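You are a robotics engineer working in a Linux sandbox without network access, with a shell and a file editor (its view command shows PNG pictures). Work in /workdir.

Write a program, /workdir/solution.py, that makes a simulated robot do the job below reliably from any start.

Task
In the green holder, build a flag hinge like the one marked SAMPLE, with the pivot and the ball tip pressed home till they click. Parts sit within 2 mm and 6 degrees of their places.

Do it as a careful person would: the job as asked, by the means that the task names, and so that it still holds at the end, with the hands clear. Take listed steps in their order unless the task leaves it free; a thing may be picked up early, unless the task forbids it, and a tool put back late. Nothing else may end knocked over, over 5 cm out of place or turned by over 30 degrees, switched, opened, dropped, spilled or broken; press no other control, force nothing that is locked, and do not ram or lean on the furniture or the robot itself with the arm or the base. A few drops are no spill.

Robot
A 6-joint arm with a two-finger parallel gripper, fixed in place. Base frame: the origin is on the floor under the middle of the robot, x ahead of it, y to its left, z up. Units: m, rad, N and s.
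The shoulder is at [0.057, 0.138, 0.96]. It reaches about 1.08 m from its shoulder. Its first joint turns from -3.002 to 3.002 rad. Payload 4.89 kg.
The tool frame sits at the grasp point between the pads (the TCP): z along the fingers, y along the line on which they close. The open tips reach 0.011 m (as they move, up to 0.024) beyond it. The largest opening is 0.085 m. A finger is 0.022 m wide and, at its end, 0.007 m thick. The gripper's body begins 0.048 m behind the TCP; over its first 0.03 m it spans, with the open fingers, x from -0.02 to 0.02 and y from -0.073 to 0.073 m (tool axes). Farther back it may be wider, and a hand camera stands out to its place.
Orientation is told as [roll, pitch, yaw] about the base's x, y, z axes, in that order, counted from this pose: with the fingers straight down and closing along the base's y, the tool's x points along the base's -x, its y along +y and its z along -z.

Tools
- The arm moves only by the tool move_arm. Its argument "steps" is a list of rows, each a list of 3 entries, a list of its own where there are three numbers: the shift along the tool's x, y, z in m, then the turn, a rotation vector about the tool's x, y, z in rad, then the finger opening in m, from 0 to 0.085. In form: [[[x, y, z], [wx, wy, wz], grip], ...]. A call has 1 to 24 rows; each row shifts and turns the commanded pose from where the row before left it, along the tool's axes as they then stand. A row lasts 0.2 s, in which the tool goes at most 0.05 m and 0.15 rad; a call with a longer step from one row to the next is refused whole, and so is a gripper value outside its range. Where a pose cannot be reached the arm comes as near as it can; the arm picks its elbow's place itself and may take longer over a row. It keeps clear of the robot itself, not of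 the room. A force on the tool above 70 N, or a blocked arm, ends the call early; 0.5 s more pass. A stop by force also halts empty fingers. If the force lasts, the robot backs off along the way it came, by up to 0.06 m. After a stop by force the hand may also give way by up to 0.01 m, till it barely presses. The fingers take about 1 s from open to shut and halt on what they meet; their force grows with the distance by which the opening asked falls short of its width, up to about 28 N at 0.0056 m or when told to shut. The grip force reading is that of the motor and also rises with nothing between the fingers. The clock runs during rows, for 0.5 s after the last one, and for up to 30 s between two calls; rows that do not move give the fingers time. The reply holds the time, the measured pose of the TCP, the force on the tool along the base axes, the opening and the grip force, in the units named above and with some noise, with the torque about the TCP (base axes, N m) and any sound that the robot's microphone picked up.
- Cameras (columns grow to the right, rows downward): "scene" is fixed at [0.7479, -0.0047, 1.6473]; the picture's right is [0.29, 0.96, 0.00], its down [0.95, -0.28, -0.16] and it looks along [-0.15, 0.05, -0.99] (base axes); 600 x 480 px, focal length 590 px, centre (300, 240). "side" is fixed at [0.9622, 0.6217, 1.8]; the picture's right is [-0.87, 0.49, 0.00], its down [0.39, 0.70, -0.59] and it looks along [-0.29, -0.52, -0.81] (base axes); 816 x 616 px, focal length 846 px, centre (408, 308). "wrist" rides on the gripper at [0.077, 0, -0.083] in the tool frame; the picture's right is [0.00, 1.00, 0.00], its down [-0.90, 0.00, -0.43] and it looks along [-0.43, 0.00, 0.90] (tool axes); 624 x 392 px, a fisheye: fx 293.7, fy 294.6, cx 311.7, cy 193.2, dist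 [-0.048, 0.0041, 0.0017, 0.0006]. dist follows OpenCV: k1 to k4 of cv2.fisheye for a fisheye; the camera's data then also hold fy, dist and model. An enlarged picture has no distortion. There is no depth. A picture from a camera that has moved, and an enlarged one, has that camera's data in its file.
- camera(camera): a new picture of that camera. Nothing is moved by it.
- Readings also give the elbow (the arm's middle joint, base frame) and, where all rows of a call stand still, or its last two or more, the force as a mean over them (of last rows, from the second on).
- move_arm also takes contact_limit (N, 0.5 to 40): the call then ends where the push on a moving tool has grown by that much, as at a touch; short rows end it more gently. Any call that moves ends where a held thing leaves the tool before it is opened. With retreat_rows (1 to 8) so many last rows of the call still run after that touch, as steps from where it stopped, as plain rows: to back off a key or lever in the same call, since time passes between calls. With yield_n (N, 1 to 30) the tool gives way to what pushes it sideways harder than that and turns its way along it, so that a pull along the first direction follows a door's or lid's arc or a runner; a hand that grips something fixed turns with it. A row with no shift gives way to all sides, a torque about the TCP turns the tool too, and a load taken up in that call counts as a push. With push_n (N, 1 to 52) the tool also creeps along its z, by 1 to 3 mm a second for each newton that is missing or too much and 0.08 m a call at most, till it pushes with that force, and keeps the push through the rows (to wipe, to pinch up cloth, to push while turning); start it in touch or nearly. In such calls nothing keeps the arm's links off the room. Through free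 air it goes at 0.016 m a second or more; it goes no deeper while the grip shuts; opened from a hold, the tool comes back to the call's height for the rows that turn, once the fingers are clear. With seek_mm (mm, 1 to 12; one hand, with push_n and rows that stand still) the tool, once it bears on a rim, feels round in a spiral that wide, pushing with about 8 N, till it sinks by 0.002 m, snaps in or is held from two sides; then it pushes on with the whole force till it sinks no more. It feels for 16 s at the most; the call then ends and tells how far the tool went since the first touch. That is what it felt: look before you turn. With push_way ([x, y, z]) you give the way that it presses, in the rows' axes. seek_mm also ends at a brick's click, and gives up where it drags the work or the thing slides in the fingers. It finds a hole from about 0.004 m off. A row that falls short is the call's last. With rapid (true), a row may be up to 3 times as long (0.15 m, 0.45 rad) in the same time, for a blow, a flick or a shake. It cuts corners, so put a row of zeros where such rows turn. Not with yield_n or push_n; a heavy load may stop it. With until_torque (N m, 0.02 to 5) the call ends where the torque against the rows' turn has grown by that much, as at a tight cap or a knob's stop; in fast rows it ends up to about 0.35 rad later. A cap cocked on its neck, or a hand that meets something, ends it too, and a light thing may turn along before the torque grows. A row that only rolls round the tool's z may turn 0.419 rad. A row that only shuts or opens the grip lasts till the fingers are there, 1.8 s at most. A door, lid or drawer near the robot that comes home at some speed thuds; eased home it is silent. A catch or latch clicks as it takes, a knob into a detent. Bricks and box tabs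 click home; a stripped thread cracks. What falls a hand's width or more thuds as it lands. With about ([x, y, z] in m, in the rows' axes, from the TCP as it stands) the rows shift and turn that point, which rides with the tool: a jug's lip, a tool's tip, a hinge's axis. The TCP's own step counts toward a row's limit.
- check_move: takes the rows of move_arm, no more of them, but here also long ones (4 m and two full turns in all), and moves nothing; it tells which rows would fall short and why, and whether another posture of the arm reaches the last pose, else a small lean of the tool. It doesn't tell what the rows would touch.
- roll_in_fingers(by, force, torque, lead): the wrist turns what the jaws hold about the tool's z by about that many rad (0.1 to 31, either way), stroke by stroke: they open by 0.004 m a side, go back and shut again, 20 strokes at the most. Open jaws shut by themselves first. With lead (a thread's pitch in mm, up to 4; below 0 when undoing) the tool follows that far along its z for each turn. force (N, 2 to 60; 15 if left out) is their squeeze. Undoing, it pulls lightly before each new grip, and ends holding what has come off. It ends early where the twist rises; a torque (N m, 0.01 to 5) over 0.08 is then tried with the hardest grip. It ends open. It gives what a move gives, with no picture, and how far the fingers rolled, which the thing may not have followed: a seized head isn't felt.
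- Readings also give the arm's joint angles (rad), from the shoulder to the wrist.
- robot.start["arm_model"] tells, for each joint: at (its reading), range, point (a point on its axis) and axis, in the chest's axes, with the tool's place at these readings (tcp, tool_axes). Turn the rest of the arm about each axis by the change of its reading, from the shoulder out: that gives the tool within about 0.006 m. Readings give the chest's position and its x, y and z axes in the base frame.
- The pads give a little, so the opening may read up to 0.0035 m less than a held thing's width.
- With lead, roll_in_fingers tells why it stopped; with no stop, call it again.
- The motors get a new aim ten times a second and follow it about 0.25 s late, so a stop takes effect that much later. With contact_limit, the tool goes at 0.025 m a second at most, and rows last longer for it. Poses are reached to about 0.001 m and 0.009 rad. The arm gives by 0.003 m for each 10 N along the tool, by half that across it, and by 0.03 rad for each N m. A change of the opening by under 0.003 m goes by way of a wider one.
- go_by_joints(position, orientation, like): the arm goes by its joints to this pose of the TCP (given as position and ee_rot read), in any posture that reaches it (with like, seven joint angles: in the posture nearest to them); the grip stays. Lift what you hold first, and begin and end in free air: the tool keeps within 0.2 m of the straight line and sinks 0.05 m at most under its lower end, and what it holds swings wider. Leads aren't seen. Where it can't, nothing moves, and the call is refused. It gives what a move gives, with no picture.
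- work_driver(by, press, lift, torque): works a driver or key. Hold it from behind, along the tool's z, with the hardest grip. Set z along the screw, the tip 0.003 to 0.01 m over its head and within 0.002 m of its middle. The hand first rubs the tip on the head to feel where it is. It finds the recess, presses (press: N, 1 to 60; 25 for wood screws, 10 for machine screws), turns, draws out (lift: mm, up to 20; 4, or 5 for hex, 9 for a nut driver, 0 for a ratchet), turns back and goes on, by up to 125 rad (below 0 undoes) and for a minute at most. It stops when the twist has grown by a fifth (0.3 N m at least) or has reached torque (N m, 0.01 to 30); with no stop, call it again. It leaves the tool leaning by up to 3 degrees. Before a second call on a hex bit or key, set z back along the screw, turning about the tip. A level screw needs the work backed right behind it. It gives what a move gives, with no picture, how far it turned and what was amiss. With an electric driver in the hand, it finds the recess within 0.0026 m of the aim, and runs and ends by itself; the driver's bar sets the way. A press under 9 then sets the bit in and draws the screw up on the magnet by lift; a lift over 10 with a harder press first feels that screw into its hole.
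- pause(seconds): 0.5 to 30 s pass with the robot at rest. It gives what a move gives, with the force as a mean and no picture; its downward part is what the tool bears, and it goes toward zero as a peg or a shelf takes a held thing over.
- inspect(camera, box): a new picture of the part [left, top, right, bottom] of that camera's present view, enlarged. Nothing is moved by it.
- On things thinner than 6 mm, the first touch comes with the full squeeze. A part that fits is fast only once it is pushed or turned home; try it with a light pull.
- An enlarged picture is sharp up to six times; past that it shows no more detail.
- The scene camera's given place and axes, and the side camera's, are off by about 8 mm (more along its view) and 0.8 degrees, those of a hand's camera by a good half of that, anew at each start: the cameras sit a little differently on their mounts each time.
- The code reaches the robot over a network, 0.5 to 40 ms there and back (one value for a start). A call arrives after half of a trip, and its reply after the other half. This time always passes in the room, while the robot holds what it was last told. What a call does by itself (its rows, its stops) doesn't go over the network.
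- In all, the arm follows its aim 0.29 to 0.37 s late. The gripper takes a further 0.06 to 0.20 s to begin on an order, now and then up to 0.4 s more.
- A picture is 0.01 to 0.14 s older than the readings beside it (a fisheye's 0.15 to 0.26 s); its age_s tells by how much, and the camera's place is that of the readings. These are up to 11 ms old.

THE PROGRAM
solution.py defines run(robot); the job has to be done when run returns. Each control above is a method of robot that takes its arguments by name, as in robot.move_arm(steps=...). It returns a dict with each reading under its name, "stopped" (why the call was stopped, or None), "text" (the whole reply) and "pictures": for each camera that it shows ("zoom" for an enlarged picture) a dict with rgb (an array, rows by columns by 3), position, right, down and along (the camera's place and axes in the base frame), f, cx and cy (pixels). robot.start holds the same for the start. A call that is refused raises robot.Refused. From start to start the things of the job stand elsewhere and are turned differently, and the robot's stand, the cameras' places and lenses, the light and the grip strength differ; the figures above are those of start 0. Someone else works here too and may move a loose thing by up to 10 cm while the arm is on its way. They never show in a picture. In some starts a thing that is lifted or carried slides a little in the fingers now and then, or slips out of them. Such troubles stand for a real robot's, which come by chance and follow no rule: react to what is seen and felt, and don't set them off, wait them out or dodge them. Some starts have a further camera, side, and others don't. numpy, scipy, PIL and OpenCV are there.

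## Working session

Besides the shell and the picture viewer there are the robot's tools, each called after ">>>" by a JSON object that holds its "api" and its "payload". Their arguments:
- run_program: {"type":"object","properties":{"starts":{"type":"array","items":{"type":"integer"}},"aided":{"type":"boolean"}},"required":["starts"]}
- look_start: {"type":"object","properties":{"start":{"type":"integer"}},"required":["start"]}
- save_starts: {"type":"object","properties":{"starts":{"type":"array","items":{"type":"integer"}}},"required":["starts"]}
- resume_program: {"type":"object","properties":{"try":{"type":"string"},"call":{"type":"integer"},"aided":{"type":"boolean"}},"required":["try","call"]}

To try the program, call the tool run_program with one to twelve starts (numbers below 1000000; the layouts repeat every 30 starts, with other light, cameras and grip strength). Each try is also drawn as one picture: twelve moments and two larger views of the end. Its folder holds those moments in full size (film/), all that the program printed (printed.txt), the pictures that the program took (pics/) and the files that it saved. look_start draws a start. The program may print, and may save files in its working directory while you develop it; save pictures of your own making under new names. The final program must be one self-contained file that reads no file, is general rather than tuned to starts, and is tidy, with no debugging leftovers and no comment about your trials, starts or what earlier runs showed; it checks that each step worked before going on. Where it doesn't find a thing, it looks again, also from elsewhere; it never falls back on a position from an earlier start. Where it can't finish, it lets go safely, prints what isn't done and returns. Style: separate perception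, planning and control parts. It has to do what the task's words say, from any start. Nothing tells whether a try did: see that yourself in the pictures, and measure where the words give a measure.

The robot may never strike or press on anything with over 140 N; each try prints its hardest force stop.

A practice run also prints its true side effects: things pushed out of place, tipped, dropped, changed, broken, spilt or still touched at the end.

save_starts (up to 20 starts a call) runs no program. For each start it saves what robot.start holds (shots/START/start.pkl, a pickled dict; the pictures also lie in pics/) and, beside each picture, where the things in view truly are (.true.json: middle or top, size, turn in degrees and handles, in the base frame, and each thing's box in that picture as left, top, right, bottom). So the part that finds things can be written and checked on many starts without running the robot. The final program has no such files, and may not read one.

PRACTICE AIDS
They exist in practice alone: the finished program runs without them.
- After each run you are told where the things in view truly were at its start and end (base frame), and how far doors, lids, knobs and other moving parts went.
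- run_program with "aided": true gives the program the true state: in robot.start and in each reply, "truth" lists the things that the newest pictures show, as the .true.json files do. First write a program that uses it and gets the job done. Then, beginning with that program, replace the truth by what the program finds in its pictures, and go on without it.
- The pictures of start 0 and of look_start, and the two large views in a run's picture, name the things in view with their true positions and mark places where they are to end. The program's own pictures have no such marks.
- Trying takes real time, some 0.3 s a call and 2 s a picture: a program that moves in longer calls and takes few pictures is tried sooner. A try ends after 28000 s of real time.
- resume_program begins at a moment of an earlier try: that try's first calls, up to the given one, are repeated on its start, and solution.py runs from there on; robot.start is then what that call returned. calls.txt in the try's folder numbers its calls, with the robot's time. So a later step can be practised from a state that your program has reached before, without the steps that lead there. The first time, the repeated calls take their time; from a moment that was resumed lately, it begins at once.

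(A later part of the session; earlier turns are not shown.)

```bash
cd /workdir/dev; cat s04_plan.py
```

```text
# ======================================================================================
# Planning: what the arm reaches, what the hand keeps clear of, grasps and paths
# ======================================================================================

SHOULDER = np.array([0.06, 0.0, 0.96])
UPPER_ARM, FOREARM, SIDE_STEP, WRIST_LINK, TOOL_LENGTH = 0.425, 0.392, 0.134, 0.1, 0.242
JOINT_RADIUS = 0.068    # of a ball round each of the wrist's joints
ROLL_LIMIT = 2.95
HOVER = 0.032           # how far over its place a carried part is looked at
CARRY_HEIGHT = 0.055    # a part that is carried so high clears the wings wherever they stand
LEANS = (0, -0.15, 0.15, -0.3, 0.3, -0.45, 0.45)    # of the hand, where it cannot be upright
FINGERS_DOWN = np.diag([-1.0, 1.0, -1.0])


class Posture:
    """The arm, elbow up, with its TCP at a point and its fingers along a direction."""

    def __init__(self, point, direction):
        self.point, self.direction = point, direction
        wrist = point - TOOL_LENGTH * direction - SHOULDER
        swing = heading(wrist) - np.arcsin(SIDE_STEP / max(np.hypot(*wrist[:2]), SIDE_STEP))
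        out, side = level(swing), level(swing + np.pi / 2)
        self.link = unit(np.cross(direction, side))
        forearm_end = wrist - WRIST_LINK * self.link - SIDE_STEP * side
        span = np.linalg.norm(forearm_end)
        self.slack = UPPER_ARM + FOREARM - span
        self.joints = SHOULDER + np.array([wrist, wrist - WRIST_LINK * self.link, forearm_end])
        bend = np.arccos(np.clip((span ** 2 + FOREARM ** 2 - UPPER_ARM ** 2) / (2 * span * FOREARM), -1, 1))
        forearm_pitch = np.arctan2(forearm_end @ out, forearm_end[2]) + bend
        wrist_bend = forearm_pitch - np.arctan2(-self.link[2], self.link @ out)
        self.sideways = direction @ side
        toward_forearm = 0.78 if wrist_bend > 0.6 else 0.5      # any more, and the hand would meet it
        self.reachable = (self.slack > 0.008 and span > 0.3 and -1.0 < wrist_bend < 3.3
                          and -toward_forearm < self.sideways < 0.92)

    def roll_of(self, tool):
        """The last joint's angle for a tool pose."""
        return float(np.arctan2(np.cross(-self.link, tool[:3, 0]) @ self.direction, -self.link @ tool[:3, 0]))

    def tool_at(self, roll):
        return pose(frame(self.direction, -self.link) @ turn(roll * EZ), self.point)


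def posture(tool):
    return Posture(tool[:3, 3], tool[:3, 2])


def roll(tool):
    return posture(tool).roll_of(tool)


def reachable(tool):
    return posture(tool).reachable and abs(roll(tool)) < ROLL_LIMIT


def drawn_in(tool):
    """The tool pose, shifted toward the robot as far as the reach calls for."""
    inward = -unit(tool[:3, 3] * [1, 1, 0])
    poses = [shifted(tool, step * 0.01 * inward) for step in range(24)]
    return next(filter(reachable, poses), tool)


def aimed(point, yaw, lean=0.0):
    """The tool at a point, fingers down, turned by yaw and then leant about its closing line."""
    return pose(turn(yaw * EZ) @ FINGERS_DOWN @ turn(lean * EY), point)


def sweep(start, end, stride=0.04, swing=0.13):
    """Poses on a straight way from start to end that keeps the last joint within its range."""
    rolls = roll(start), roll(end)
    angle = abs(rolls[1] - rolls[0]) + angle_between(start[:3, 2], end[:3, 2])
    count = max(1, int(np.ceil(max(gap(start, end)[0] / stride, angle / swing))))
    while True:
        poses = [start]
        for share in np.arange(1, count + 1) / count:
            direction, point = ((1 - share) * start[:3, 2:] + share * end[:3, 2:]).T
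            poses.append(Posture(point, unit(direction)).tool_at(np.dot(rolls, [1 - share, share])))
        if count > 200 or max(gap(a, b)[1] for a, b in itertools.pairwise(poses)) <= swing:
            return poses[1:]
        count += 1 + count // 5


class Room:
    """The bench top and the things on it, as far as they are in the way."""

    def __init__(self, height, bodies):
        self.height = height
        self.points = np.concatenate([np.zeros((0, 3)), *(body.skin() for body in bodies)])

    def clearance(self, body, above=-np.inf):
        """How far a body is from the things, counting only their parts above a height."""
        near = np.linalg.norm(self.points - body.middle, axis=1) < body.radius + 0.03
        near &= self.points[:, 2] > above
        return float(body.distance(self.points[near]).min(initial=0.03))

    def top(self, point, radius=0.018, below=np.inf):
        """The height of what stands close round a point."""
        near = (np.linalg.norm((self.points - point)[:, :2], axis=1) < radius) & (self.points[:, 2] < below)
        return float(self.points[near, 2].max(initial=self.height))

    def floor(self, point):
        """The height of the bench, or of a board, under a point."""
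        return self.top(point, 5 * MM, self.height + (BOARD_TOP + 4) * MM)

    def is_clear(self, body, margin):
        return body.skin()[:, 2].min() > self.height + margin and self.clearance(body) > margin

    def admits(self, tool, opening, margin, held=None):
        """Whether the arm reaches the pose with the hand, the wrist and what is held all clear."""
        if not reachable(tool):
            return False
        joints = posture(tool).joints
        if joints[:, 2].min() < self.height + JOINT_RADIUS + 0.02:
            return False
        if np.linalg.norm(self.points[:, None] - joints, axis=2).min(initial=1) < JOINT_RADIUS + 0.01:
            return False
        return all(self.is_clear(body, margin) for body in carried(tool, opening, held))


def carried(tool, opening, held):
    """The hand at a tool pose, and what it holds."""
    return [hand(tool, opening)] + ([held.within(tool)] if held else [])


def lowest(tool, opening, held=None):
    """The height of the lowest point of the hand and of what it holds."""
    return min(body.skin()[:, 2].min() for body in carried(tool, opening, held))


def way_over(room, start, end, opening, held, height):
    """Legs (lists of poses) from start up to a height above the bench, across, and down to end."""
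    def corners(tool):
        rise = max(room.height + height - lowest(tool, opening, held), 0)
        high = shifted(tool, rise * EZ)
        while rise > 0 and not reachable(shifted(tool, rise * EZ)):
            rise -= 0.01
        return [tool, shifted(tool, max(rise, 0) * EZ), drawn_in(high)]

    legs = itertools.pairwise(corners(start) + corners(end)[::-1])
    return [sweep(a, b) for a, b in legs if max(gap(a, b)) > 1e-4]


def way_along(room, start, end, opening, held):
    """Legs from start to end that lift a part no higher than the things on its way call for."""
    def needed(tool):
        least = room.height + CARRY_HEIGHT - lowest(tool, opening, held)
        for rise in least + np.arange(16) * 0.01:
            if room.admits(shifted(tool, rise * EZ), opening, 0.02, held):
                return rise
        return least

    line = [start, *sweep(start, end, 0.025)]
    heights = np.array([tool[2, 3] + needed(tool) for tool in line])
    heights[[0, -1]] = np.maximum(heights[[0, -1]], (start[2, 3], end[2, 3]))
    rows = np.arange(len(line))
    ramps = (heights - 0.028 * np.abs(rows[:, None] - rows)).max(axis=1)
    line = [shifted(tool, (z - tool[2, 3]) * EZ) for tool, z in zip(line, ramps)]
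    return [sweep(start, line[0], 0.02), line[1:], sweep(line[-1], end, 0.02)]


def plan_way(room, start, end, opening, held=None):
    """The legs of a free way from start to end."""
    @functools.cache
    def way(height):
        if height is None:
            return way_along(room, start, end, opening, held)
        return way_over(room, start, end, opening, held, height)

    heights = [0] * (gap(start, end)[0] < 0.12) + [None] * bool(held) + [0.13, 0.2, 0.27]
    for margin, height in itertools.product((0.015, 0.004), heights):
        rows = itertools.pairwise([start, *itertools.chain(*way(height))])
        if all(room.admits(p, opening, min(margin, 0.3 * min(gap(p, start)[0], gap(p, end)[0])), held)
               for a, b in rows for p in sweep(a, b, 0.015) if gap(p, start)[0] > 0.01):
            return way(height)
    raise NoWay("no free way for the arm")


def viewpoint(target, yaw, lean, distance, aside=0.0):
    """The tool pose from which the camera sees a target above the fingers, aside of the middle."""
    tool = aimed(target, yaw, lean)
    return shifted(tool, -tool[:3, :3] @ carry(NOMINAL_MOUNT, distance * unit([aside, -0.08, 1])))


def plan_view(room, target, yaw, distance, lean=0.0, aside=0.0, floor=0.0):
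    """A free viewpoint as near to the wished one as can be, with the hand floor above the bench."""
    options = itertools.product(LEANS, (0, 0.4, -0.4, 0.8, -0.8), (0, 0.04, 0.08))
    for more_lean, more_yaw, farther in sorted(options, key=lambda o: 2 * abs(o[0]) + abs(o[1]) + 8 * o[2]):
        tool = viewpoint(target, yaw + more_yaw, lean + more_lean, distance + farther, aside)
        if (posture(tool).slack > 0.025 and lowest(tool, WIDEST) > room.height + floor
                and room.admits(tool, WIDEST, 0.015)):
            return tool
    raise NoWay("no free place to look from")


# How far above a standing part's lower end the finger tips come, mm.
PINCH_HEIGHT = {SHORT: 22, LONG: 20, PIVOT: 66, WASHER: -5, RACE: -3.5, TIP: 2.5}
# How far from a lying part's lower end the lowest corner of the pads comes, mm.
CORNER_HEIGHT = {SHORT: 41, LONG: 41, PIVOT: 68, WASHER: 2, RACE: 6, TIP: 11}

# Where the finger tips take the long wing's leaf to turn it, in the wing's frame, mm.
LEAF_GRIP = np.array([60, 0, 30])


class Grasp:
    """The tool's pose in a part's frame, the part's width there, and what it costs to use.

    In a snug grasp the fingers, opened no more than they must, go on until they touch.
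    In a rough one the part may turn as the fingers shut on it.
    """

    def __init__(self, tool, width, cost, snug=False, rough=False):
        self.tool, self.width, self.cost, self.snug, self.rough = tool, width, cost, snug, rough
        self.opening = width + (5 if snug else 12) * MM


def thickness(shape):
    return (10 if shape is PIVOT else 20) * MM


def stands(part):
    return tilt(part.pose) < 0.6


def pinches(room, part, leans=LEANS):
    """Grasps across a standing part's axis that keep the finger tips above what it stands on."""
    width, wish = thickness(part.shape), PINCH_HEIGHT[part.shape] * MM
    depth = max(wish, room.floor(part.at) + MM - part.at[2])
    if part.shape in WINGS:
        yaws = [(side + off, 0.5 * abs(off)) for side in (0, np.pi) for off in (0, -0.25, 0.25, -0.45, 0.45)]
    else:
        yaws = [(yaw, 0.0) for yaw in np.arange(24) * np.pi / 12]
    for (yaw, cost), lean in itertools.product(yaws, leans):
        low_side = -np.sign(lean) * PAD * MM
        rotation = aimed((0, 0, 0), yaw, lean)[:3, :3]
        aside = abs(lean) * low_side
        rise = abs(np.sin(lean)) * abs(low_side - aside)
        tool = pose(rotation, (depth + rise) * EZ - rotation @ [aside, 0, finger_reach(width)])
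        yield Grasp(tool, width, cost + 2 * abs(lean), snug=depth > wish + 2 * MM)


def laying_pinches(room, part):
    """Slanted grasps on a wing that stands on its head, with which the hand can lay it down."""
    righted = part.turned(np.pi * EX, part.shape.bounds[0])
    for grasp in pinches(room, righted, (-0.78, 0.78, -0.55, 0.55)):
        yield Grasp(inverse(part.pose) @ righted.pose @ grasp.tool, grasp.width, grasp.cost, rough=True)


def side_pinches(room, part, leans, heights):
    """Grasps across a lying part's axis, with the hand leant toward the end that belongs on top.

    The fingers go as far past the axis as the bench, the boards and the part's own leaf allow.
    """
    width = thickness(part.shape)
    rolls = np.arange(-16, 17) * 0.05 if part.shape in WINGS else (0, -0.2, 0.2, -0.45, 0.45)
    for roll_, lean, height, side in itertools.product(rolls, leans, np.array(heights) * MM, (1, -1)):
        out = level(heading(part.pose[2, :3]) + roll_)
        rotation = frame(-np.cos(lean) * out - np.sin(lean) * EZ, side * EZ)
        corner = rotation @ [side * np.sign(lean) * PAD * MM, 0, finger_reach(width)]
        for depth in np.array([9, 7, 5.5, 4.5, 4, 3.5, 3, 2.5, 2]) * MM:
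            tool = pose(rotation, height * EZ - depth * out - corner)
            grasp = Grasp(tool, width, 8 * MM / depth, snug=True)
            shut, opened = hand(tool, width + 2 * MM), hand(part.pose @ tool, grasp.opening)
            if part.shape.distance(shut.skin()).min() > 0 and room.is_clear(opened, 0):
                yield grasp
                break


def raising_grasps(room, part):
    """Grasps on a lying part that leave the hand above the bench once the part is stood up."""
    leans = (0.25, 0.35, 0.45) if part.shape in WINGS else (0.6, 0.72, 0.84)
    return list(side_pinches(room, part, leans, [CORNER_HEIGHT[part.shape]]))


def clasps(part):
    """Grasps on the two ends of a lying wing's knuckle."""
    for roll_, side in itertools.product((0, -0.3, 0.3), (1, -1)):
        out = level(heading(part.pose[2, :3]) + roll_)
        rotation = frame(-out, side * np.cross(out, EZ))
        tool = pose(rotation, KNUCKLE / 2 * MM * EZ + (finger_reach(KNUCKLE * MM) - 5 * MM) * out)
        yield Grasp(tool, KNUCKLE * MM, abs(roll_))


def grabs(room, part):
    """Rough grasps from above across whatever comes between the fingers, for a part in any pose.

    It is best if the pads meet the part right opposite each other, well up from their tips,
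    and close to its middle.
    """
    skin, back = part.skin(), inverse(part.pose)
    heights = room.floor(part.middle) + np.array([1, 11.5, 20, 28, 38, 50]) * MM
    heights = heights[heights < skin[:, 2].max() - 1.5 * MM]
    for yaw, lean, z in itertools.product(np.arange(24) * np.pi / 12, (0, -0.25, 0.25, -0.5, 0.5), heights):
        axes = aimed((0, 0, 0), yaw, lean)[:3, :3]
        points = (skin - part.middle) @ axes
        for x in np.arange(points[:, 0].min() + 5 * MM, points[:, 0].max() - 4 * MM, 4 * MM):
            tips = (z + abs(np.sin(lean)) * PAD * MM - part.middle[2] - x * axes[2, 0]) / axes[2, 2]
            inside = points[(np.abs(points[:, 0] - x) < PAD * MM) & (points[:, 2] < tips)]
            width = np.ptp(inside[:, 1]) if len(inside) > 5 else 0
            if not 3 * MM < width < WIDEST - 12 * MM:
                continue
            left = inside[inside[:, 1] < inside[:, 1].min() + 0.7 * MM]
            right = inside[inside[:, 1] > inside[:, 1].max() - 0.7 * MM]
            skew = np.linalg.norm((left[:, None] - right)[..., ::2], axis=2).min() / width
            bite = tips - max(left[:, 2].min(), right[:, 2].min())
            at = part.middle + axes @ [x, inside[:, 1].min() + width / 2, tips - finger_reach(width)]
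            lever = np.hypot(*(at - part.middle)[:2])
            cost = 4 * skew + 2 * max(0, 1 - bite / (4 * MM)) + 40 * lever + abs(lean)
            yield Grasp(back @ pose(axes, at), width, cost, snug=True, rough=True)


def standoff(part, grasp, clear):
    """The grasp's tool pose, drawn back until the hand is clear above the part."""
    tool = part.pose @ grasp.tool
    back = (part.skin()[:, 2].max() + clear - lowest(tool, grasp.opening)) / -tool[2, 2]
    while back > 0 and not reachable(shifted(tool, -back * tool[:3, 2])):
        back -= 0.01
    return shifted(tool, -back * tool[:3, 2])


def ease(room, tool, opening, back, above):
    """The cost of coming to a tool pose from one that is shifted by back; infinite if it cannot be."""
    way = [shifted(tool, share * back) for share in (0, 0.3, 0.6, 1)]
    if not all(room.admits(p, opening, 0) for p in way):
        return np.inf
    clearance = min(room.clearance(hand(p, opening), above) for p in way)
    return (1.2 * max(0, 1 - clearance / (7 * MM)) + 0.6 * max(0, 1 - posture(way[-1]).slack / 0.04)
            + 0.3 * max(0, abs(roll(tool)) - 2.4) + max(0, abs(posture(tool).sideways) - 0.6))


class Place:
    """Poses, each with a cost, at which a part may be set down, and the height where it enters."""

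    def __init__(self, poses, entry):
        self.poses, self.entry = poses, entry


def seat_of(holder, shape, height):
    return Body(shape, holder.pose @ pose(turn(np.pi * EZ * (shape is LONG)), height * MM * EZ))


def place_in_hinge(seat, floor):
    """The place of a part whose seat lies over the holder's floor at the given height."""
    yaws = [0] if seat.shape in WINGS else np.arange(24) * np.pi / 12
    entry = {SHORT: HOLDER_WALL, PIVOT: KNUCKLE}.get(seat.shape, BORE_FLOOR + PIVOT_LENGTH)
    return Place([(0.0, seat.pose @ pose(turn(yaw * EZ))) for yaw in yaws], floor + entry * MM)


def place_on_bench(room, holder, shape, rotations, near, anyhow=False):
    """Free spots on the bench between the holder and the robot, for a part turned in one of some ways.

    Unless it may lie anyhow, a lying part is to lie so that it is easy to stand up from there.
    """
    def is_handy(tool, opening):
        arm = posture(tool)
        return (arm.reachable and arm.slack > 0.04 and abs(arm.sideways) < 0.65 and abs(roll(tool)) < 2.7
                and room.clearance(hand(tool, opening)) > 0.01)

    stances = [rested(shape, rotation) for rotation in rotations]
    along, inward = holder.pose[:3, 0], -holder.pose[:3, 1] * np.sign(holder.pose[:3, 1] @ holder.at)
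    spots, poses = [], []
    for x, y in itertools.product(np.arange(-8, 10) * 0.04, (0.02, 0.06, 0.1, 0.14)):
        at = np.array([*(holder.at + x * along + y * inward)[:2], room.height])
        free = np.linalg.norm((room.points - at)[:, :2], axis=1).min() - stances[0].radius
        if free > 0.012:
            spots.append((15 * max(0, 0.05 - free) + 2 * np.linalg.norm((at - near)[:2]), at))
    spots = sorted(spots, key=lambda spot: spot[0])[:14]
    for stance in stances:
        raising = [] if anyhow or stands(stance) else raising_grasps(Room(0.0, []), stance)
        raising = [grasp for grasp in raising if grasp.tool[2, 0] > 0][::2]     # with the camera on top
        for (cost, at), yaw in itertools.product(spots, np.arange(24) * np.pi / 12):
            target = pose(turn(yaw * EZ), at) @ stance.pose
            if not raising or any(is_handy(target @ grasp.tool, grasp.opening) for grasp in raising):
                poses.append((cost, target))
    return Place(poses, room.height)


def letting_go(held, target, opening):
    """The tool pose at which a part is let go. It slides the last bit if the fingers stick out."""
    tool, foot = target @ inverse(held.pose), Body(held.shape, target).skin()[:, 2].min()
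    return shifted(tool, max(0, foot + 1.5 * MM - lowest(tool, opening)) * EZ)


def cheapest(options, more_cost, enough):
    """The (cost, item) with the lowest sum of its given cost and a further, dearly computed one.

    The search ends early when enough items have proved possible.
    """
    found = [(np.inf, None)]
    for cost, item in sorted(options, key=lambda option: option[0]):
        if cost >= found[0][0] or len(found) > enough:
            break
        cost += more_cost(item)
        if np.isfinite(cost):
            found = sorted([*found, (cost, item)], key=lambda option: option[0])
    return found[0]


def plan_placing(room, held, opening, place, near):
    """The cheapest (cost, pose of the part) for setting the held part down at a place."""
    def lowering(target):
        rise = place.entry - Body(held.shape, target).skin()[:, 2].min() + HOVER
        return ease(room, letting_go(held, target, opening), opening, rise * EZ, room.height + 0.012)

    options = [(cost + 0.08 * abs(roll(tool) - roll(near)), target) for cost, target in place.poses
               for tool in [target @ inverse(held.pose)] if reachable(tool)]
    return cheapest(options, lowering, 5)


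def plan_grasp(room, part, grasps, place, start):
    """The cheapest grasp with which the part can be both picked up and set down at a place."""
    def handling(grasp):
        tool = part.pose @ grasp.tool
        cost = ease(room, tool, grasp.opening, -0.06 * tool[:3, 2], part.skin()[:, 2].min() + MM)
        if np.isfinite(cost):
            held = Body(part.shape, inverse(grasp.tool))
            cost += plan_placing(room, held, grasp.width + 12 * MM, place, tool)[0]
        return cost

    options = [(grasp.cost + 0.08 * abs(roll(tool) - roll(start)), grasp) for grasp in grasps
               for tool in [part.pose @ grasp.tool]
               if reachable(tool) and reachable(shifted(tool, 0.05 * EZ))]
    return cheapest(options, handling, 12)[1]


def plan_handling(room, holder, part, goal, start):
    """A grasp and a place for a part: the goal if that can be, else a spot from which it can."""
    def on_bench(rotations, anyhow=False):
        return place_on_bench(room, holder, part.shape, rotations, part.middle, anyhow)

    def options():
        if stands(part):
            yield list(pinches(room, part)), goal
            yield list(pinches(room, part)), on_bench([np.eye(3)])
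        elif part.shape is SHORT and tilt(part.pose) > np.pi - 0.6:
            yield list(laying_pinches(room, part)), on_bench([turn(-np.pi / 2 * EY)], anyhow=True)
        else:
            grasps = raising_grasps(room, part)
            yield grasps, on_bench([np.eye(3)]) if part.shape in WINGS else goal
            length = part.shape.skin[:, 2].max() / MM
            grasps += side_pinches(room, part, (0, -0.3, 0.3), length * np.array([0.5, 0.3, 0.7]))
            grasps += clasps(part) if part.shape in WINGS else []
            lying = [body.pose[:3, :3] for body in resting(part.shape) if abs(body.pose[2, 2]) < 0.3][::2]
            yield grasps, on_bench(lying or [np.eye(3)])
        yield list(grabs(room, part)), on_bench([part.pose[:3, :3]], anyhow=True)

    for grasps, place in options():
        grasp = plan_grasp(room, part, grasps, place, start)
        if grasp:
            return grasp, place
    raise NoWay(f"there is no way to take hold of the {part.shape.name}")
```

```bash
cd /workdir/dev; cat s03_find.py; cat x_flip.py x_dev.py
```

```text
# ======================================================================================
# Perception: searching the bench
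# ======================================================================================

CELL = 2 * MM
REACH = 1.03            # how far from the robot a part can be taken from the bench


class Layers:
    """The level edges that several views show, laid onto level planes round a point.

    An edge gathers the votes of all views only on the plane at its true height. The edges that
    earlier views show too are left out.
    """

    def __init__(self, views, centre, half, earlier=()):
        self.height = centre[2]
        self.corner = centre[:2] - half
        self.size = np.round(2 * np.asarray(half) / CELL * np.ones(2)).astype(int)
        self.plans = [self._plan(view) for view in views]
        self.earlier = [self._plan(view) for view in earlier]
        self.layers = {}

    def _plan(self, view):
        """The view's edge maps as if all that it shows lay on the lowest plane."""
        square = np.array([[0, 0], [200, 0], [200, 200], [0, 200]], np.float32)
        foot = view.eye[:3, 3] + view.eye[:3, 2] * (self.height - view.eye[2, 3]) / view.eye[2, 2]
        start = foot[:2] - 0.4
        places = np.column_stack([foot[:2] + (square - 100) * MM, [self.height] * 4])
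        warp = cv2.getPerspectiveTransform(square + 300, view.project(places).astype(np.float32))
        smooth = cv2.GaussianBlur(view.rgb, (0, 0), max(0.01, 0.4 * (view.scale(foot) * MM - 1)))
        flags = cv2.WARP_INVERSE_MAP | cv2.INTER_LINEAR
        picture = cv2.warpPerspective(smooth, warp, (800, 800), flags=flags, borderMode=cv2.BORDER_REPLICATE)
        grid = np.stack([*np.meshgrid(*(start[:, None] + (np.arange(100) * 8 + 3.5) * MM)),
                         np.full((100, 100), self.height)], -1).reshape(-1, 3)
        valid = view.inside(view.project(grid), 6) & view.unhidden(grid, ())
        valid = np.kron(valid.reshape(100, 100), np.ones((8, 8), np.uint8))
        maps = edge_maps(picture, 3.5, valid > 0) * valid
        return view.eye[:3, 3], start, np.dstack([*maps, valid])

    def layer(self, step):
        """Votes by edge direction on the plane so many cells above the lowest."""
        if step not in self.layers:
            votes = self._votes(self.plans, step)
            if self.earlier:
                votes -= 0.8 * np.clip(self._votes(self.earlier, step), 0, np.maximum(votes, 0))
            votes = np.moveaxis(votes / 2, 2, 0).astype(np.int8)
            self.layers[step] = np.pad(votes, ((0, 0), (64, 64), (64, 64)))
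        return self.layers[step]

    def _votes(self, plans, step):
        total = np.zeros((*self.size[::-1], BINS + 1), np.float32)
        for eye, start, plan in plans:
            spread = (eye[2] - self.height) / (eye[2] - self.height - step * CELL)
            offset = (eye[:2] + spread * (self.corner - eye[:2]) - start) / MM
            warp = np.column_stack([np.eye(2) * spread * CELL / MM, offset])
            total += cv2.warpAffine(plan, warp, tuple(self.size), flags=cv2.WARP_INVERSE_MAP)
        votes = total[..., :BINS] - 0.6 * total[..., :BINS].mean(axis=2, keepdims=True)
        return votes / (total[..., BINS:] + 0.3)

    def scores(self, body):
        """For each cell, the best score and yaw of the body when it is moved there and turned."""
        eye = carry(inverse(body.pose), body.middle + 0.5 * EZ)
        points, tangents = body.shape.outline(eye)
        keep = (np.abs(tangents @ body.pose[2, :3]) < 0.45) & ~body.shape.hides(points, eye, 1.1 * MM)
        pick = np.flatnonzero(keep)[np.linspace(0, keep.sum() - 1, 70).astype(int)]
        points, tangents = carry(body.pose, points[pick]), tangents[pick] @ body.pose[:3, :3].T
        layers = [self.layer(round(z / CELL)) for z in points[:, 2]]
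        is_round = body.shape in ROUND and tilt(body.pose) < 0.1
        count = 1 if is_round else int(2 * np.pi * np.hypot(*points.T[:2]).max() / (4.5 * MM))
        best, yaws = np.zeros(self.size[::-1], np.int16), np.zeros(self.size[::-1], np.float32)
        width, depth = self.size
        for yaw in np.arange(count) * 2 * np.pi / count:
            cells = np.round(points @ turn(yaw * EZ).T[:, :2] / CELL).astype(int) + 64
            bins = direction_bin(tangents @ turn((yaw + np.pi / 2) * EZ).T)
            total = np.zeros_like(best)
            for layer, k, (x, y) in zip(layers, bins, cells):
                total += layer[k, y:y + depth, x:x + width]
            if is_lying_pivot(body):    # a long straight edge looks like it too, but runs on
                x, y, _ = turn(yaw * EZ) @ body.pose[:3, 2] * PIVOT_LENGTH * MM / CELL
                total -= np.max([ndimage.shift(total, (k * y, k * x), order=0) for k in (-1, 1)], axis=0)
            yaws[total > best] = yaw
            np.maximum(best, total, out=best)
        return best / np.float32(127 * len(points)), yaws

    def guesses(self, shape, count, others=()):
        """The likeliest places of a shape that the other things leave free: standing, and lying."""
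        found = []
        for lying in (False, True):
            stances = [body for body in resting(shape) if (abs(body.pose[2, 2]) < 0.7) == lying]
            if stances:
                found += first_free(self._peaks(stances), count, others)
        return found

    def poses(self, shape, count, others):
        """The likeliest poses of a part that may lie or lean in any way."""
        found = []
        for stance in resting(shape) + leaning(shape):
            scores, yaws = self.scores(stance)
            found.append(self._placed(stance, scores, yaws, *np.unravel_index(scores.argmax(), scores.shape)))
        return first_free(sorted(found, key=lambda body: -body.quality), count, others)

    def _peaks(self, stances):
        scores, yaws = (np.array(part) for part in zip(*map(self.scores, stances)))
        top = scores.max(axis=0)
        peaks = np.argwhere((top == ndimage.maximum_filter(top, 7)) & (top > 0.1))
        for y, x in sorted(peaks, key=lambda cell: -top[tuple(cell)])[:80]:
            k = scores[:, y, x].argmax()
            yield self._placed(stances[k], scores[k], yaws[k], y, x)

    def _placed(self, stance, scores, yaws, y, x):
        place = pose(turn(yaws[y, x] * EZ), [*(self.corner + np.array([x, y]) * CELL), self.height])
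        return Body(stance.shape, place @ stance.pose, scores[y, x])


def is_lying_pivot(body):
    return body.shape is PIVOT and abs(body.pose[2, 2]) < 0.3


def first_free(guesses, count, others):
    """The first few guesses that are clear of the other things and, if parts, within reach."""
    free = (guess for guess in guesses if not overlaps(guess, others, 4 * MM)
            and (guess.shape not in PARTS or np.hypot(*guess.middle[:2]) < REACH))
    return list(itertools.islice(free, count))


def rested(shape, rotation, lift=0.0):
    """The shape so turned, with its middle over the origin and its lowest point at z = lift."""
    body = Body(shape, pose(rotation))
    return Body(shape, pose(rotation, [*-body.middle[:2], lift - body.skin()[:, 2].min()]))


def resting(shape):
    """The ways in which a shape may rest on the bench or on a board, apart from its yaw."""
    upright, over = np.eye(3), turn(np.pi * EX)
    lying = [turn(side * np.pi / 2 * EX) for side in (1, -1)]
    if shape is SHORT:
        flat = [upright, over] + [turn(0.167 * EY) @ r for r in lying]
        slanted = [turn(pitch * EY) for pitch in (-0.3, -0.16, 0.16, 0.3)]
    elif shape is LONG:
        flat = [turn(0.058 * EY), turn(0.103 * EY) @ lying[0]]
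        slanted = [turn(pitch * EY) for pitch in (-0.17, -0.06, 0.17, 0.28)]
    elif shape in ROUND:
        flat = [upright] + {PIVOT: lying[:1], TIP: [turn(1.66 * EX)], RACE: lying[:1], WASHER: []}[shape]
        slanted = []
    else:
        return [rested(shape, upright)]
    return ([rested(shape, r, lift) for r in flat for lift in (0, BOARD_TOP * MM)]
            + [rested(shape, r) for r in slanted])


def leaning(shape):
    """A part in stances of all kinds, with its lowest point on the bench or on a board."""
    stances = []
    for polar in np.arange(0.25, 3.0 if shape in (SHORT, PIVOT, TIP) else 1.7, 0.25):
        count = round(22 * np.sin(polar)) if shape in WINGS else 1
        for spin in np.arange(count) * 2 * np.pi / count:
            stances += [rested(shape, turn(polar * EX) @ turn(spin * EZ), lift) for lift in (0, 8 * MM)]
    return stances


def has_colour(views, body, others):
    """Whether the body's upper side shows the colour of its material."""
    skin = body.skin()
    top = skin[skin[:, 2] > skin[:, 2].max() - 3 * MM] if body.shape in RINGS else skin[::5]
    top = top + 0.25 * (body.middle - top) * [1, 1, 0]
    colours = np.concatenate([view.colours(top, others) for view in views])
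    if len(colours) < 4:
        return False
    red, green, blue = np.median(colours + 5, axis=0)
    if body.shape is HOLDER:
        return green > 1.2 * red and green > 1.03 * blue
    if body.shape in RINGS:
        return (green > 225 or min(red, green) > 1.35 * blue) == (body.shape is WASHER)
    return True


def overlaps(body, others, depth=2.5 * MM):
    """Whether the body shares its place with one of the others."""
    skin = body.skin()
    inner = np.concatenate([skin, (skin + body.middle) / 2])
    for other in others:
        apart = np.linalg.norm(other.middle - body.middle)
        if body.shape in ROUND and other.shape in ROUND and apart < 14 * MM:
            return True
        socket = body.shape is PIVOT and other.shape is PARTS_BOARD and tilt(body.pose) < 0.2
        near = apart < other.radius + body.radius
        if near and not socket and np.mean(other.distance(inner) < -depth) > 0.06:
            return True
    return False


def best(bodies):
    return max(bodies, key=lambda body: body.evidence)


def right_way_round(views, body, others):
    """Settles which end is which, for the shapes whose ends look alike or nearly so."""
    flip = np.pi * (EZ if body.shape is PEG_BOARD else EX)
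    other = rated(views, body.turned(flip, body.shape.bounds[0]), others)
    if body.shape in (SHORT, PIVOT, PEG_BOARD):
        return best([body, other])
    return other if body.shape in (LONG, *RINGS) and body.pose[2, 2] < 0 else body


def is_flat(body):
    """Whether the body is a board or a small round part that seems to stand level."""
    return body.shape not in PARTS or (body.shape in SMALL and tilt(body.pose) < 0.15)


def refit(views, guess, others, **options):
    """Fits a body near a guess. What seems to stand level is taken to do so."""
    flat = is_flat(guess)
    if flat:
        rotation = frame(EZ, guess.pose[:3, 0])
        guess = Body(guess.shape, pose(rotation, guess.middle - rotation @ guess.shape.bounds[0]))
    doubt = Doubt((5 * MM, 5 * MM, 3 * MM), (0.004, 0.004, 0.1) if flat else 0.1)
    return fit(views, guess, doubt, others, **options)


def rival_quality(views, earlier, body, others):
    """How well the body fits where it should not: in earlier views and, if a rod, past its ends."""
    lengths = (-PIVOT_LENGTH, PIVOT_LENGTH) if is_lying_pivot(body) else ()
    past = [Body(PIVOT, body.pose @ pose(None, length * MM * EZ)) for length in lengths]
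    return surest([rated(earlier, body, others), *(rated(views, rod, others) for rod in past)]).quality


def borne_out(views, guesses, others, enough, earlier=()):
    """The guesses that the views, unlike any earlier ones, bear out well enough once fitted."""
    found = []
    for guess in guesses:
        seen = [view for view in views if view.inside(view.project(guess.middle), -20)]
        if seen and not overlaps(guess, others, 4 * MM):
            body = refit(seen, guess, others, reaches=(4, 3, 2, 1.5))
            if (body.quality > max(enough, rival_quality(seen, earlier, body, others) + 0.22)
                    and not overlaps(body, others) and has_colour(seen, body, others)):
                found.append(right_way_round(seen, body, others))
    return found


def surest(bodies):
    return max(bodies, key=lambda body: body.quality, default=None)


def places_on(views, board, shape, others):
    """Where the parts board may hold a part of a shape."""
    seats = RING_PEGS if shape in RINGS else [PIVOT_SOCKET] if shape is PIVOT else []
    places = [Body(shape, board.pose @ pose(None, np.array(seat) * MM)) for seat in seats]
    if shape is TIP:
        middle = Body(TIP, board.pose @ pose(None, BOARD_TOP * MM * EZ))
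        shifts = lattice((0.066, 0.046, 0), 2 * MM, board.pose[:3, :3])
        for shift in shifts[np.argsort(-shift_scores(views, middle, shifts)[0])[:400]]:
            place = Body(TIP, shifted(middle.pose, shift))
            if len(places) < 5 and not overlaps(place, [*others, *places]):
                places.append(place)
    return places


SWINGS = [side * angle for angle in (0.08, 0.16, 0.25, 0.36, 0.5, 0.7) for side in (-1, 1)]


def twists(body, angles=(-0.14, -0.07, 0.07, 0.14)):
    """The body as it is and, if it is a wing, turned about its knuckle by each of the angles."""
    return [body] + [body.turned(angle * EZ, np.zeros(3)) for angle in angles if body.shape in WINGS]


def lookalikes(body):
    """Poses in which most of a wing's or the pivot's outline stays where it is."""
    if body.shape is PIVOT:
        return [Body(PIVOT, body.pose @ pose(None, slide * MM * EZ)) for slide in np.arange(-20, 20, 0.8)]
    return twists(body, np.arange(-0.8, 0.8, 0.025))


def best_fit(views, guesses, shifts, refine, others=(), count=3):
    """The best of the guesses once they are shifted onto the edges and refined.

    A pose that looks much the same is taken instead if the views clearly speak for it. For that
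    they have to show a wing's leaf there, as a leaf may well blend in with what is behind it.
    """
    def refined(options, shifts, count):
        slid = [best_shift(views, option, shifts, others) for option in options]
        return best(map(refine, sorted(slid, key=lambda body: -body.evidence)[:count]))

    seen = refined(guesses, shifts, count)
    if seen.shape in (*WINGS, PIVOT):
        other = refined(lookalikes(seen), np.zeros((1, 3)), 2)
        shown = other.quality * other.visible - seen.quality * seen.visible
        if other.evidence > seen.evidence + 8 and (shown > 15 or seen.shape is PIVOT):
            return other
    return seen


def find_again(views, body, others):
    """The body as the views show it close to where it was; None if it is not there."""
    shifts = lattice((6 * MM, 6 * MM, 0), MM)
    seen = best_fit(views, twists(body), shifts, lambda guess: refit(views, guess, others), others)
    if seen.quality < 0.45 or (seen.quality < 0.85 and not has_colour(views, seen, others)):
        return None
    return right_way_round(views, seen, others) if body.shape in (SHORT, PIVOT) else seen


def find_held(view, held):
    """A part between the pads, in the tool frame, which may have slid or swung since last seen."""
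    axes, expected = view.tool[:3, :3], held.within(view.tool)
    pads = carry(inverse(held.pose), (finger_reach(view.opening) - 6 * MM) * EZ)

    def near(guess):
        doubt = Doubt((0.8 * MM, 0.5 * MM, 4 * MM), (0.03, 0.05, 0.05), axes, pads)
        return fit([view], guess, doubt, guess=Body(held.shape, pose(guess.pose[:3, :3], expected.at)))

    def far(guess):
        return fit([view], guess, Doubt((3 * MM, 0.5 * MM, 3 * MM), 0.07, axes, pads))

    seen = best_fit([view], [expected], lattice((2 * MM, MM, 8 * MM), MM, axes), near)
    if seen.quality < 0.72:
        swung = [twist for angle in (0, *SWINGS)
                 for twist in twists(expected.turned(angle * held.pose[1, :3], pads))]
        other = best_fit([view], swung, lattice((0.024, 0, 0.024), 1.2 * MM, axes), far, count=5)
        seen = other if other.evidence > seen.evidence + 0.08 * seen.visible else seen
    return seen.within(inverse(view.tool)) if seen.quality > 0.45 else None


def find_over(views, seat, others):
    """A part at its seat in the hinge or caught anywhere above it; None if it is not there."""
    def upright(guess):
        return fit(views, guess, Doubt((1.5 * MM, 1.5 * MM, 3 * MM), (0.02, 0.02, 0.1)), others)

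    def askew(guess):
        return fit(views, guess, Doubt(3 * MM, 0.1), others)

    seen = best_fit(views, twists(seat), lattice((MM, MM, 0.04), MM) + 0.032 * EZ, upright, others)
    if seen.quality < 0.65:
        tilted = [seat.turned(angle * level(2 * np.pi * k / count), np.zeros(3))
                  for angle, count in ((0.08, 4), (0.16, 8), (0.25, 12), (0.36, 16)) for k in range(count)]
        shifts = lattice((5 * MM, 5 * MM, 0.03), 1.5 * MM) + 0.03 * EZ
        other = best_fit(views, tilted, shifts, askew, others, 5)
        seen = other if other.quality > seen.quality + 0.12 else seen
    there = seen.quality > 0.55 and seen.at[2] > seat.at[2] - 1.7 * MM and has_colour(views, seen, others)
    return seen if there else None


def is_over(part, seat, height):
    """Whether a part stands upright on the axis of its seat, less than a height above it."""
    off = part.at - seat.at
    return np.hypot(*off[:2]) < 2 * MM and off[2] < height and tilt(part.pose) < 0.1


class Eyes:
    """Takes enlarged pictures with the wrist camera."""

    def __init__(self, robot, arm):
        self.arm, self.mount = arm, Mount()
        self.lens = robot.start["pictures"]["wrist"]

    def look(self, point, radius):
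        """A view of a ball round a point, from where the arm stands."""
        ray = carry(inverse(self.arm.tool @ self.mount.pose), point)
        angle, size = angle_between(ray, EZ), np.array(self.lens["rgb"].shape[1::-1])
        bent = angle * np.polyval([*self.lens["dist"][::-1], 1], angle ** 2)
        middle = np.array([self.lens["cx"], self.lens["cy"]]) + self.lens["f"] * bent * unit(ray[:2])
        half = np.clip(self.lens["f"] * np.arctan(radius / np.linalg.norm(ray)), 52, 150)
        middle = np.clip(middle, half, size - half)
        box = [int(edge) for edge in (*(middle - half), *(middle + half))]
        picture = self.arm.call("inspect", camera="wrist", box=box)["pictures"]["zoom"]
        rotation = frame(picture["along"], picture["right"]) @ NOMINAL_MOUNT[:3, :3].T
        return View(picture, pose(rotation, self.arm.tool[:3, 3]), self.arm.opening, self.mount)

# dev test: stands a lying short wing on its head first
_FL = [1]
_rw = right_way_round
def right_way_round(views, body, others):
    b = _rw(views, body, others)
    if _FL[0] and b.shape is SHORT:
        c = b.turned(np.pi * EX, b.shape.bounds[0]); c.quality, c.visible = b.quality, b.visible
        return c
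    return b
_mh = Job.measure_held
def _mh2(s):
    if not _FL[0]: _mh(s)
Job.measure_held = _mh2
_rl = Job.release
def _rl2(s, body):
    _rl(s, body)
    if _FL[0] and tilt(body.pose) < 0.2:
        _FL[0] = 0; s.taken = False
        raise Trouble("flipped for a test")
Job.release = _rl2


# ---- development logging (not part of the final file) ----
import time as _time, pickle as _pickle, re as _re
_print = print
_LOG = []
def print(*a): note(*a)
def note(*a):
    _LOG.append(" ".join(map(str, a)))
    with open("log.txt", "a") as f: f.write(_LOG[-1] + "\n")
_QUIET = True
def show(b): return f"{b.shape.name} {np.round(b.at*1e3,1).tolist()} ax {np.round(b.pose[:3,2],3).tolist()} yaw {np.degrees(heading(b.pose[:3,0])):.1f} q {b.quality:.2f}"
_VIEWS = []; _FITS = []
class _Spy:
    def __init__(s, robot): s.r = robot; s.start = robot.start; s.Refused = robot.Refused; s.n = 0
    def __getattr__(s, name):
        f = getattr(s.r, name)
        def call(**kw):
            r = f(**kw); s.n += 1
            if name != "inspect":
                opts = " ".join(f"{k}={v}" for k, v in kw.items() if k not in ("steps", "push_way"))
                extra = {k: v for k, v in r.items() if k not in ("text", "pictures", "stopped", "clock", "position", "ee_rot", "force", "torque", "gripper_width", "grip_force", "joint angles", "elbow", "chest position", "chest axes", "mean force", "truth", "stops so far", "joints allow a turn about the tool's z of")}
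                note(f"   #{s.n} t{r.get('clock')} {name.replace('move_arm','')}[{len(kw.get('steps', []))}] {opts or ''} p{np.round(np.array(r.get('position'))*1e3,1).tolist()} F{r.get('mean force', r.get('force'))} w{r.get('gripper_width')} g{r.get('grip_force')} {r['stopped'] or ''} {extra or ''}")
            else: note(f"   #{s.n} view {len(_VIEWS)} rss {_rss()}")
            return r
        return call
_look = Eyes.look
def _look2(s, *a):
    v = _look(s, *a); v.index = len(_VIEWS); _VIEWS.append(dict(jpg=cv2.imencode(".png", v.rgb)[1], f=v.f, cx=v.centre[0] + .5, cy=v.centre[1] + .5, tool=v.tool, w=v.opening)); _MOUNT[:] = [v.mount]; _dump(); return v
_MOUNT = []
def _dump(always=False):
    if always or len(_VIEWS) % 5 == 3 or True: _pickle.dump(dict(views=_VIEWS, fits=_FITS, mount=_MOUNT[0].pose if _MOUNT else None), open("views.pkl", "wb"))
Eyes.look = _look2
_fit = fit
def fit(views, start, doubt, others=(), **kw):
    b = _fit(views, start, doubt, others, **kw)
    if len(kw.get("reaches", [0])) and kw.get("reaches", [0])[0] < 4:
        _LAST.append(b)
    return b
_LAST = []
def _finder(name):
    f = globals()[name]
    def g(views, body, *a):
        _LAST.clear(); r = f(views, body, *a); vs = views if isinstance(views, list) else [views]
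        b = max(_LAST, key=lambda x: x.quality) if r is None else r.within(vs[0].tool) if name == "find_held" else r
        ref = body.within(vs[0].tool) if name == "find_held" else body
        note("      " + name, [v.index for v in vs], "NONE" if r is None else "", show(b), "moved", np.round((b.at - ref.at) * 1e3, 1).tolist(), f"{np.degrees(gap(b.pose, ref.pose)[1]):.0f}deg")
        _FITS.extend((v.index, b.shape.name, b.pose.copy(), v.outline(b, a[0] if a else ())[1]) for v in vs)
        return r
    globals()[name] = g
for _n in ("find_again", "find_held", "find_over"): _finder(_n)
def _wrap(name):
    f = getattr(Job, name)
    def g(s, *a, **k):
        t = _time.process_time()
        note(">", name, *[x.name if isinstance(x, Shape) else show(x) for x in a if isinstance(x, (Shape, Body))])
        try: r = f(s, *a, **k)
        except Trouble as e:
            if not getattr(e, 'noted', 0): note('!!', e); e.noted = 1
            raise
        if name == "search":
            for b in s.things(): note("      ", show(b))
        if name == "calibrate":
            e = inverse(NOMINAL_MOUNT) @ s.eyes.mount.pose; note("      mount", np.round(e[:3, 3] * 1e3, 2), np.round(np.degrees(turn_vector(e[:3, :3])), 2), show(s.holder))
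        if _time.process_time() - t > 3: note("<", name, f"{_time.process_time() - t:.0f}s")
        return r
    setattr(Job, name, g)
for _n in [n for n in vars(Job) if n not in ("things", "room", "go", "overview", "missing", "find", "rise_to", "next_seat", "look_at", "promise", "check_grip", "look_over", "locate", "has_clicked", "build", "do") and not n.startswith("_") and callable(getattr(Job, n))]: _wrap(_n)
_plan_handling = plan_handling
def plan_handling(room, holder, part, goal, start):
    t = _time.process_time(); g, p = _plan_handling(room, holder, part, goal, start)
    T = part.pose @ g.tool
    note("      plan", "goal" if p is goal else "bench", f"cost {g.cost:.2f} snug {g.snug} tool z {np.round(T[:3,2],2).tolist()} y {np.round(T[:3,1],2).tolist()} {_time.process_time()-t:.1f}s")
    return g, p
_run = run
def run(robot):
    import faulthandler; faulthandler.enable(open("fault.txt", "w"))
    try:
        _run(_Spy(robot))
    finally:
        _dump(True)
        _print(_LOG[-1][:200])
```

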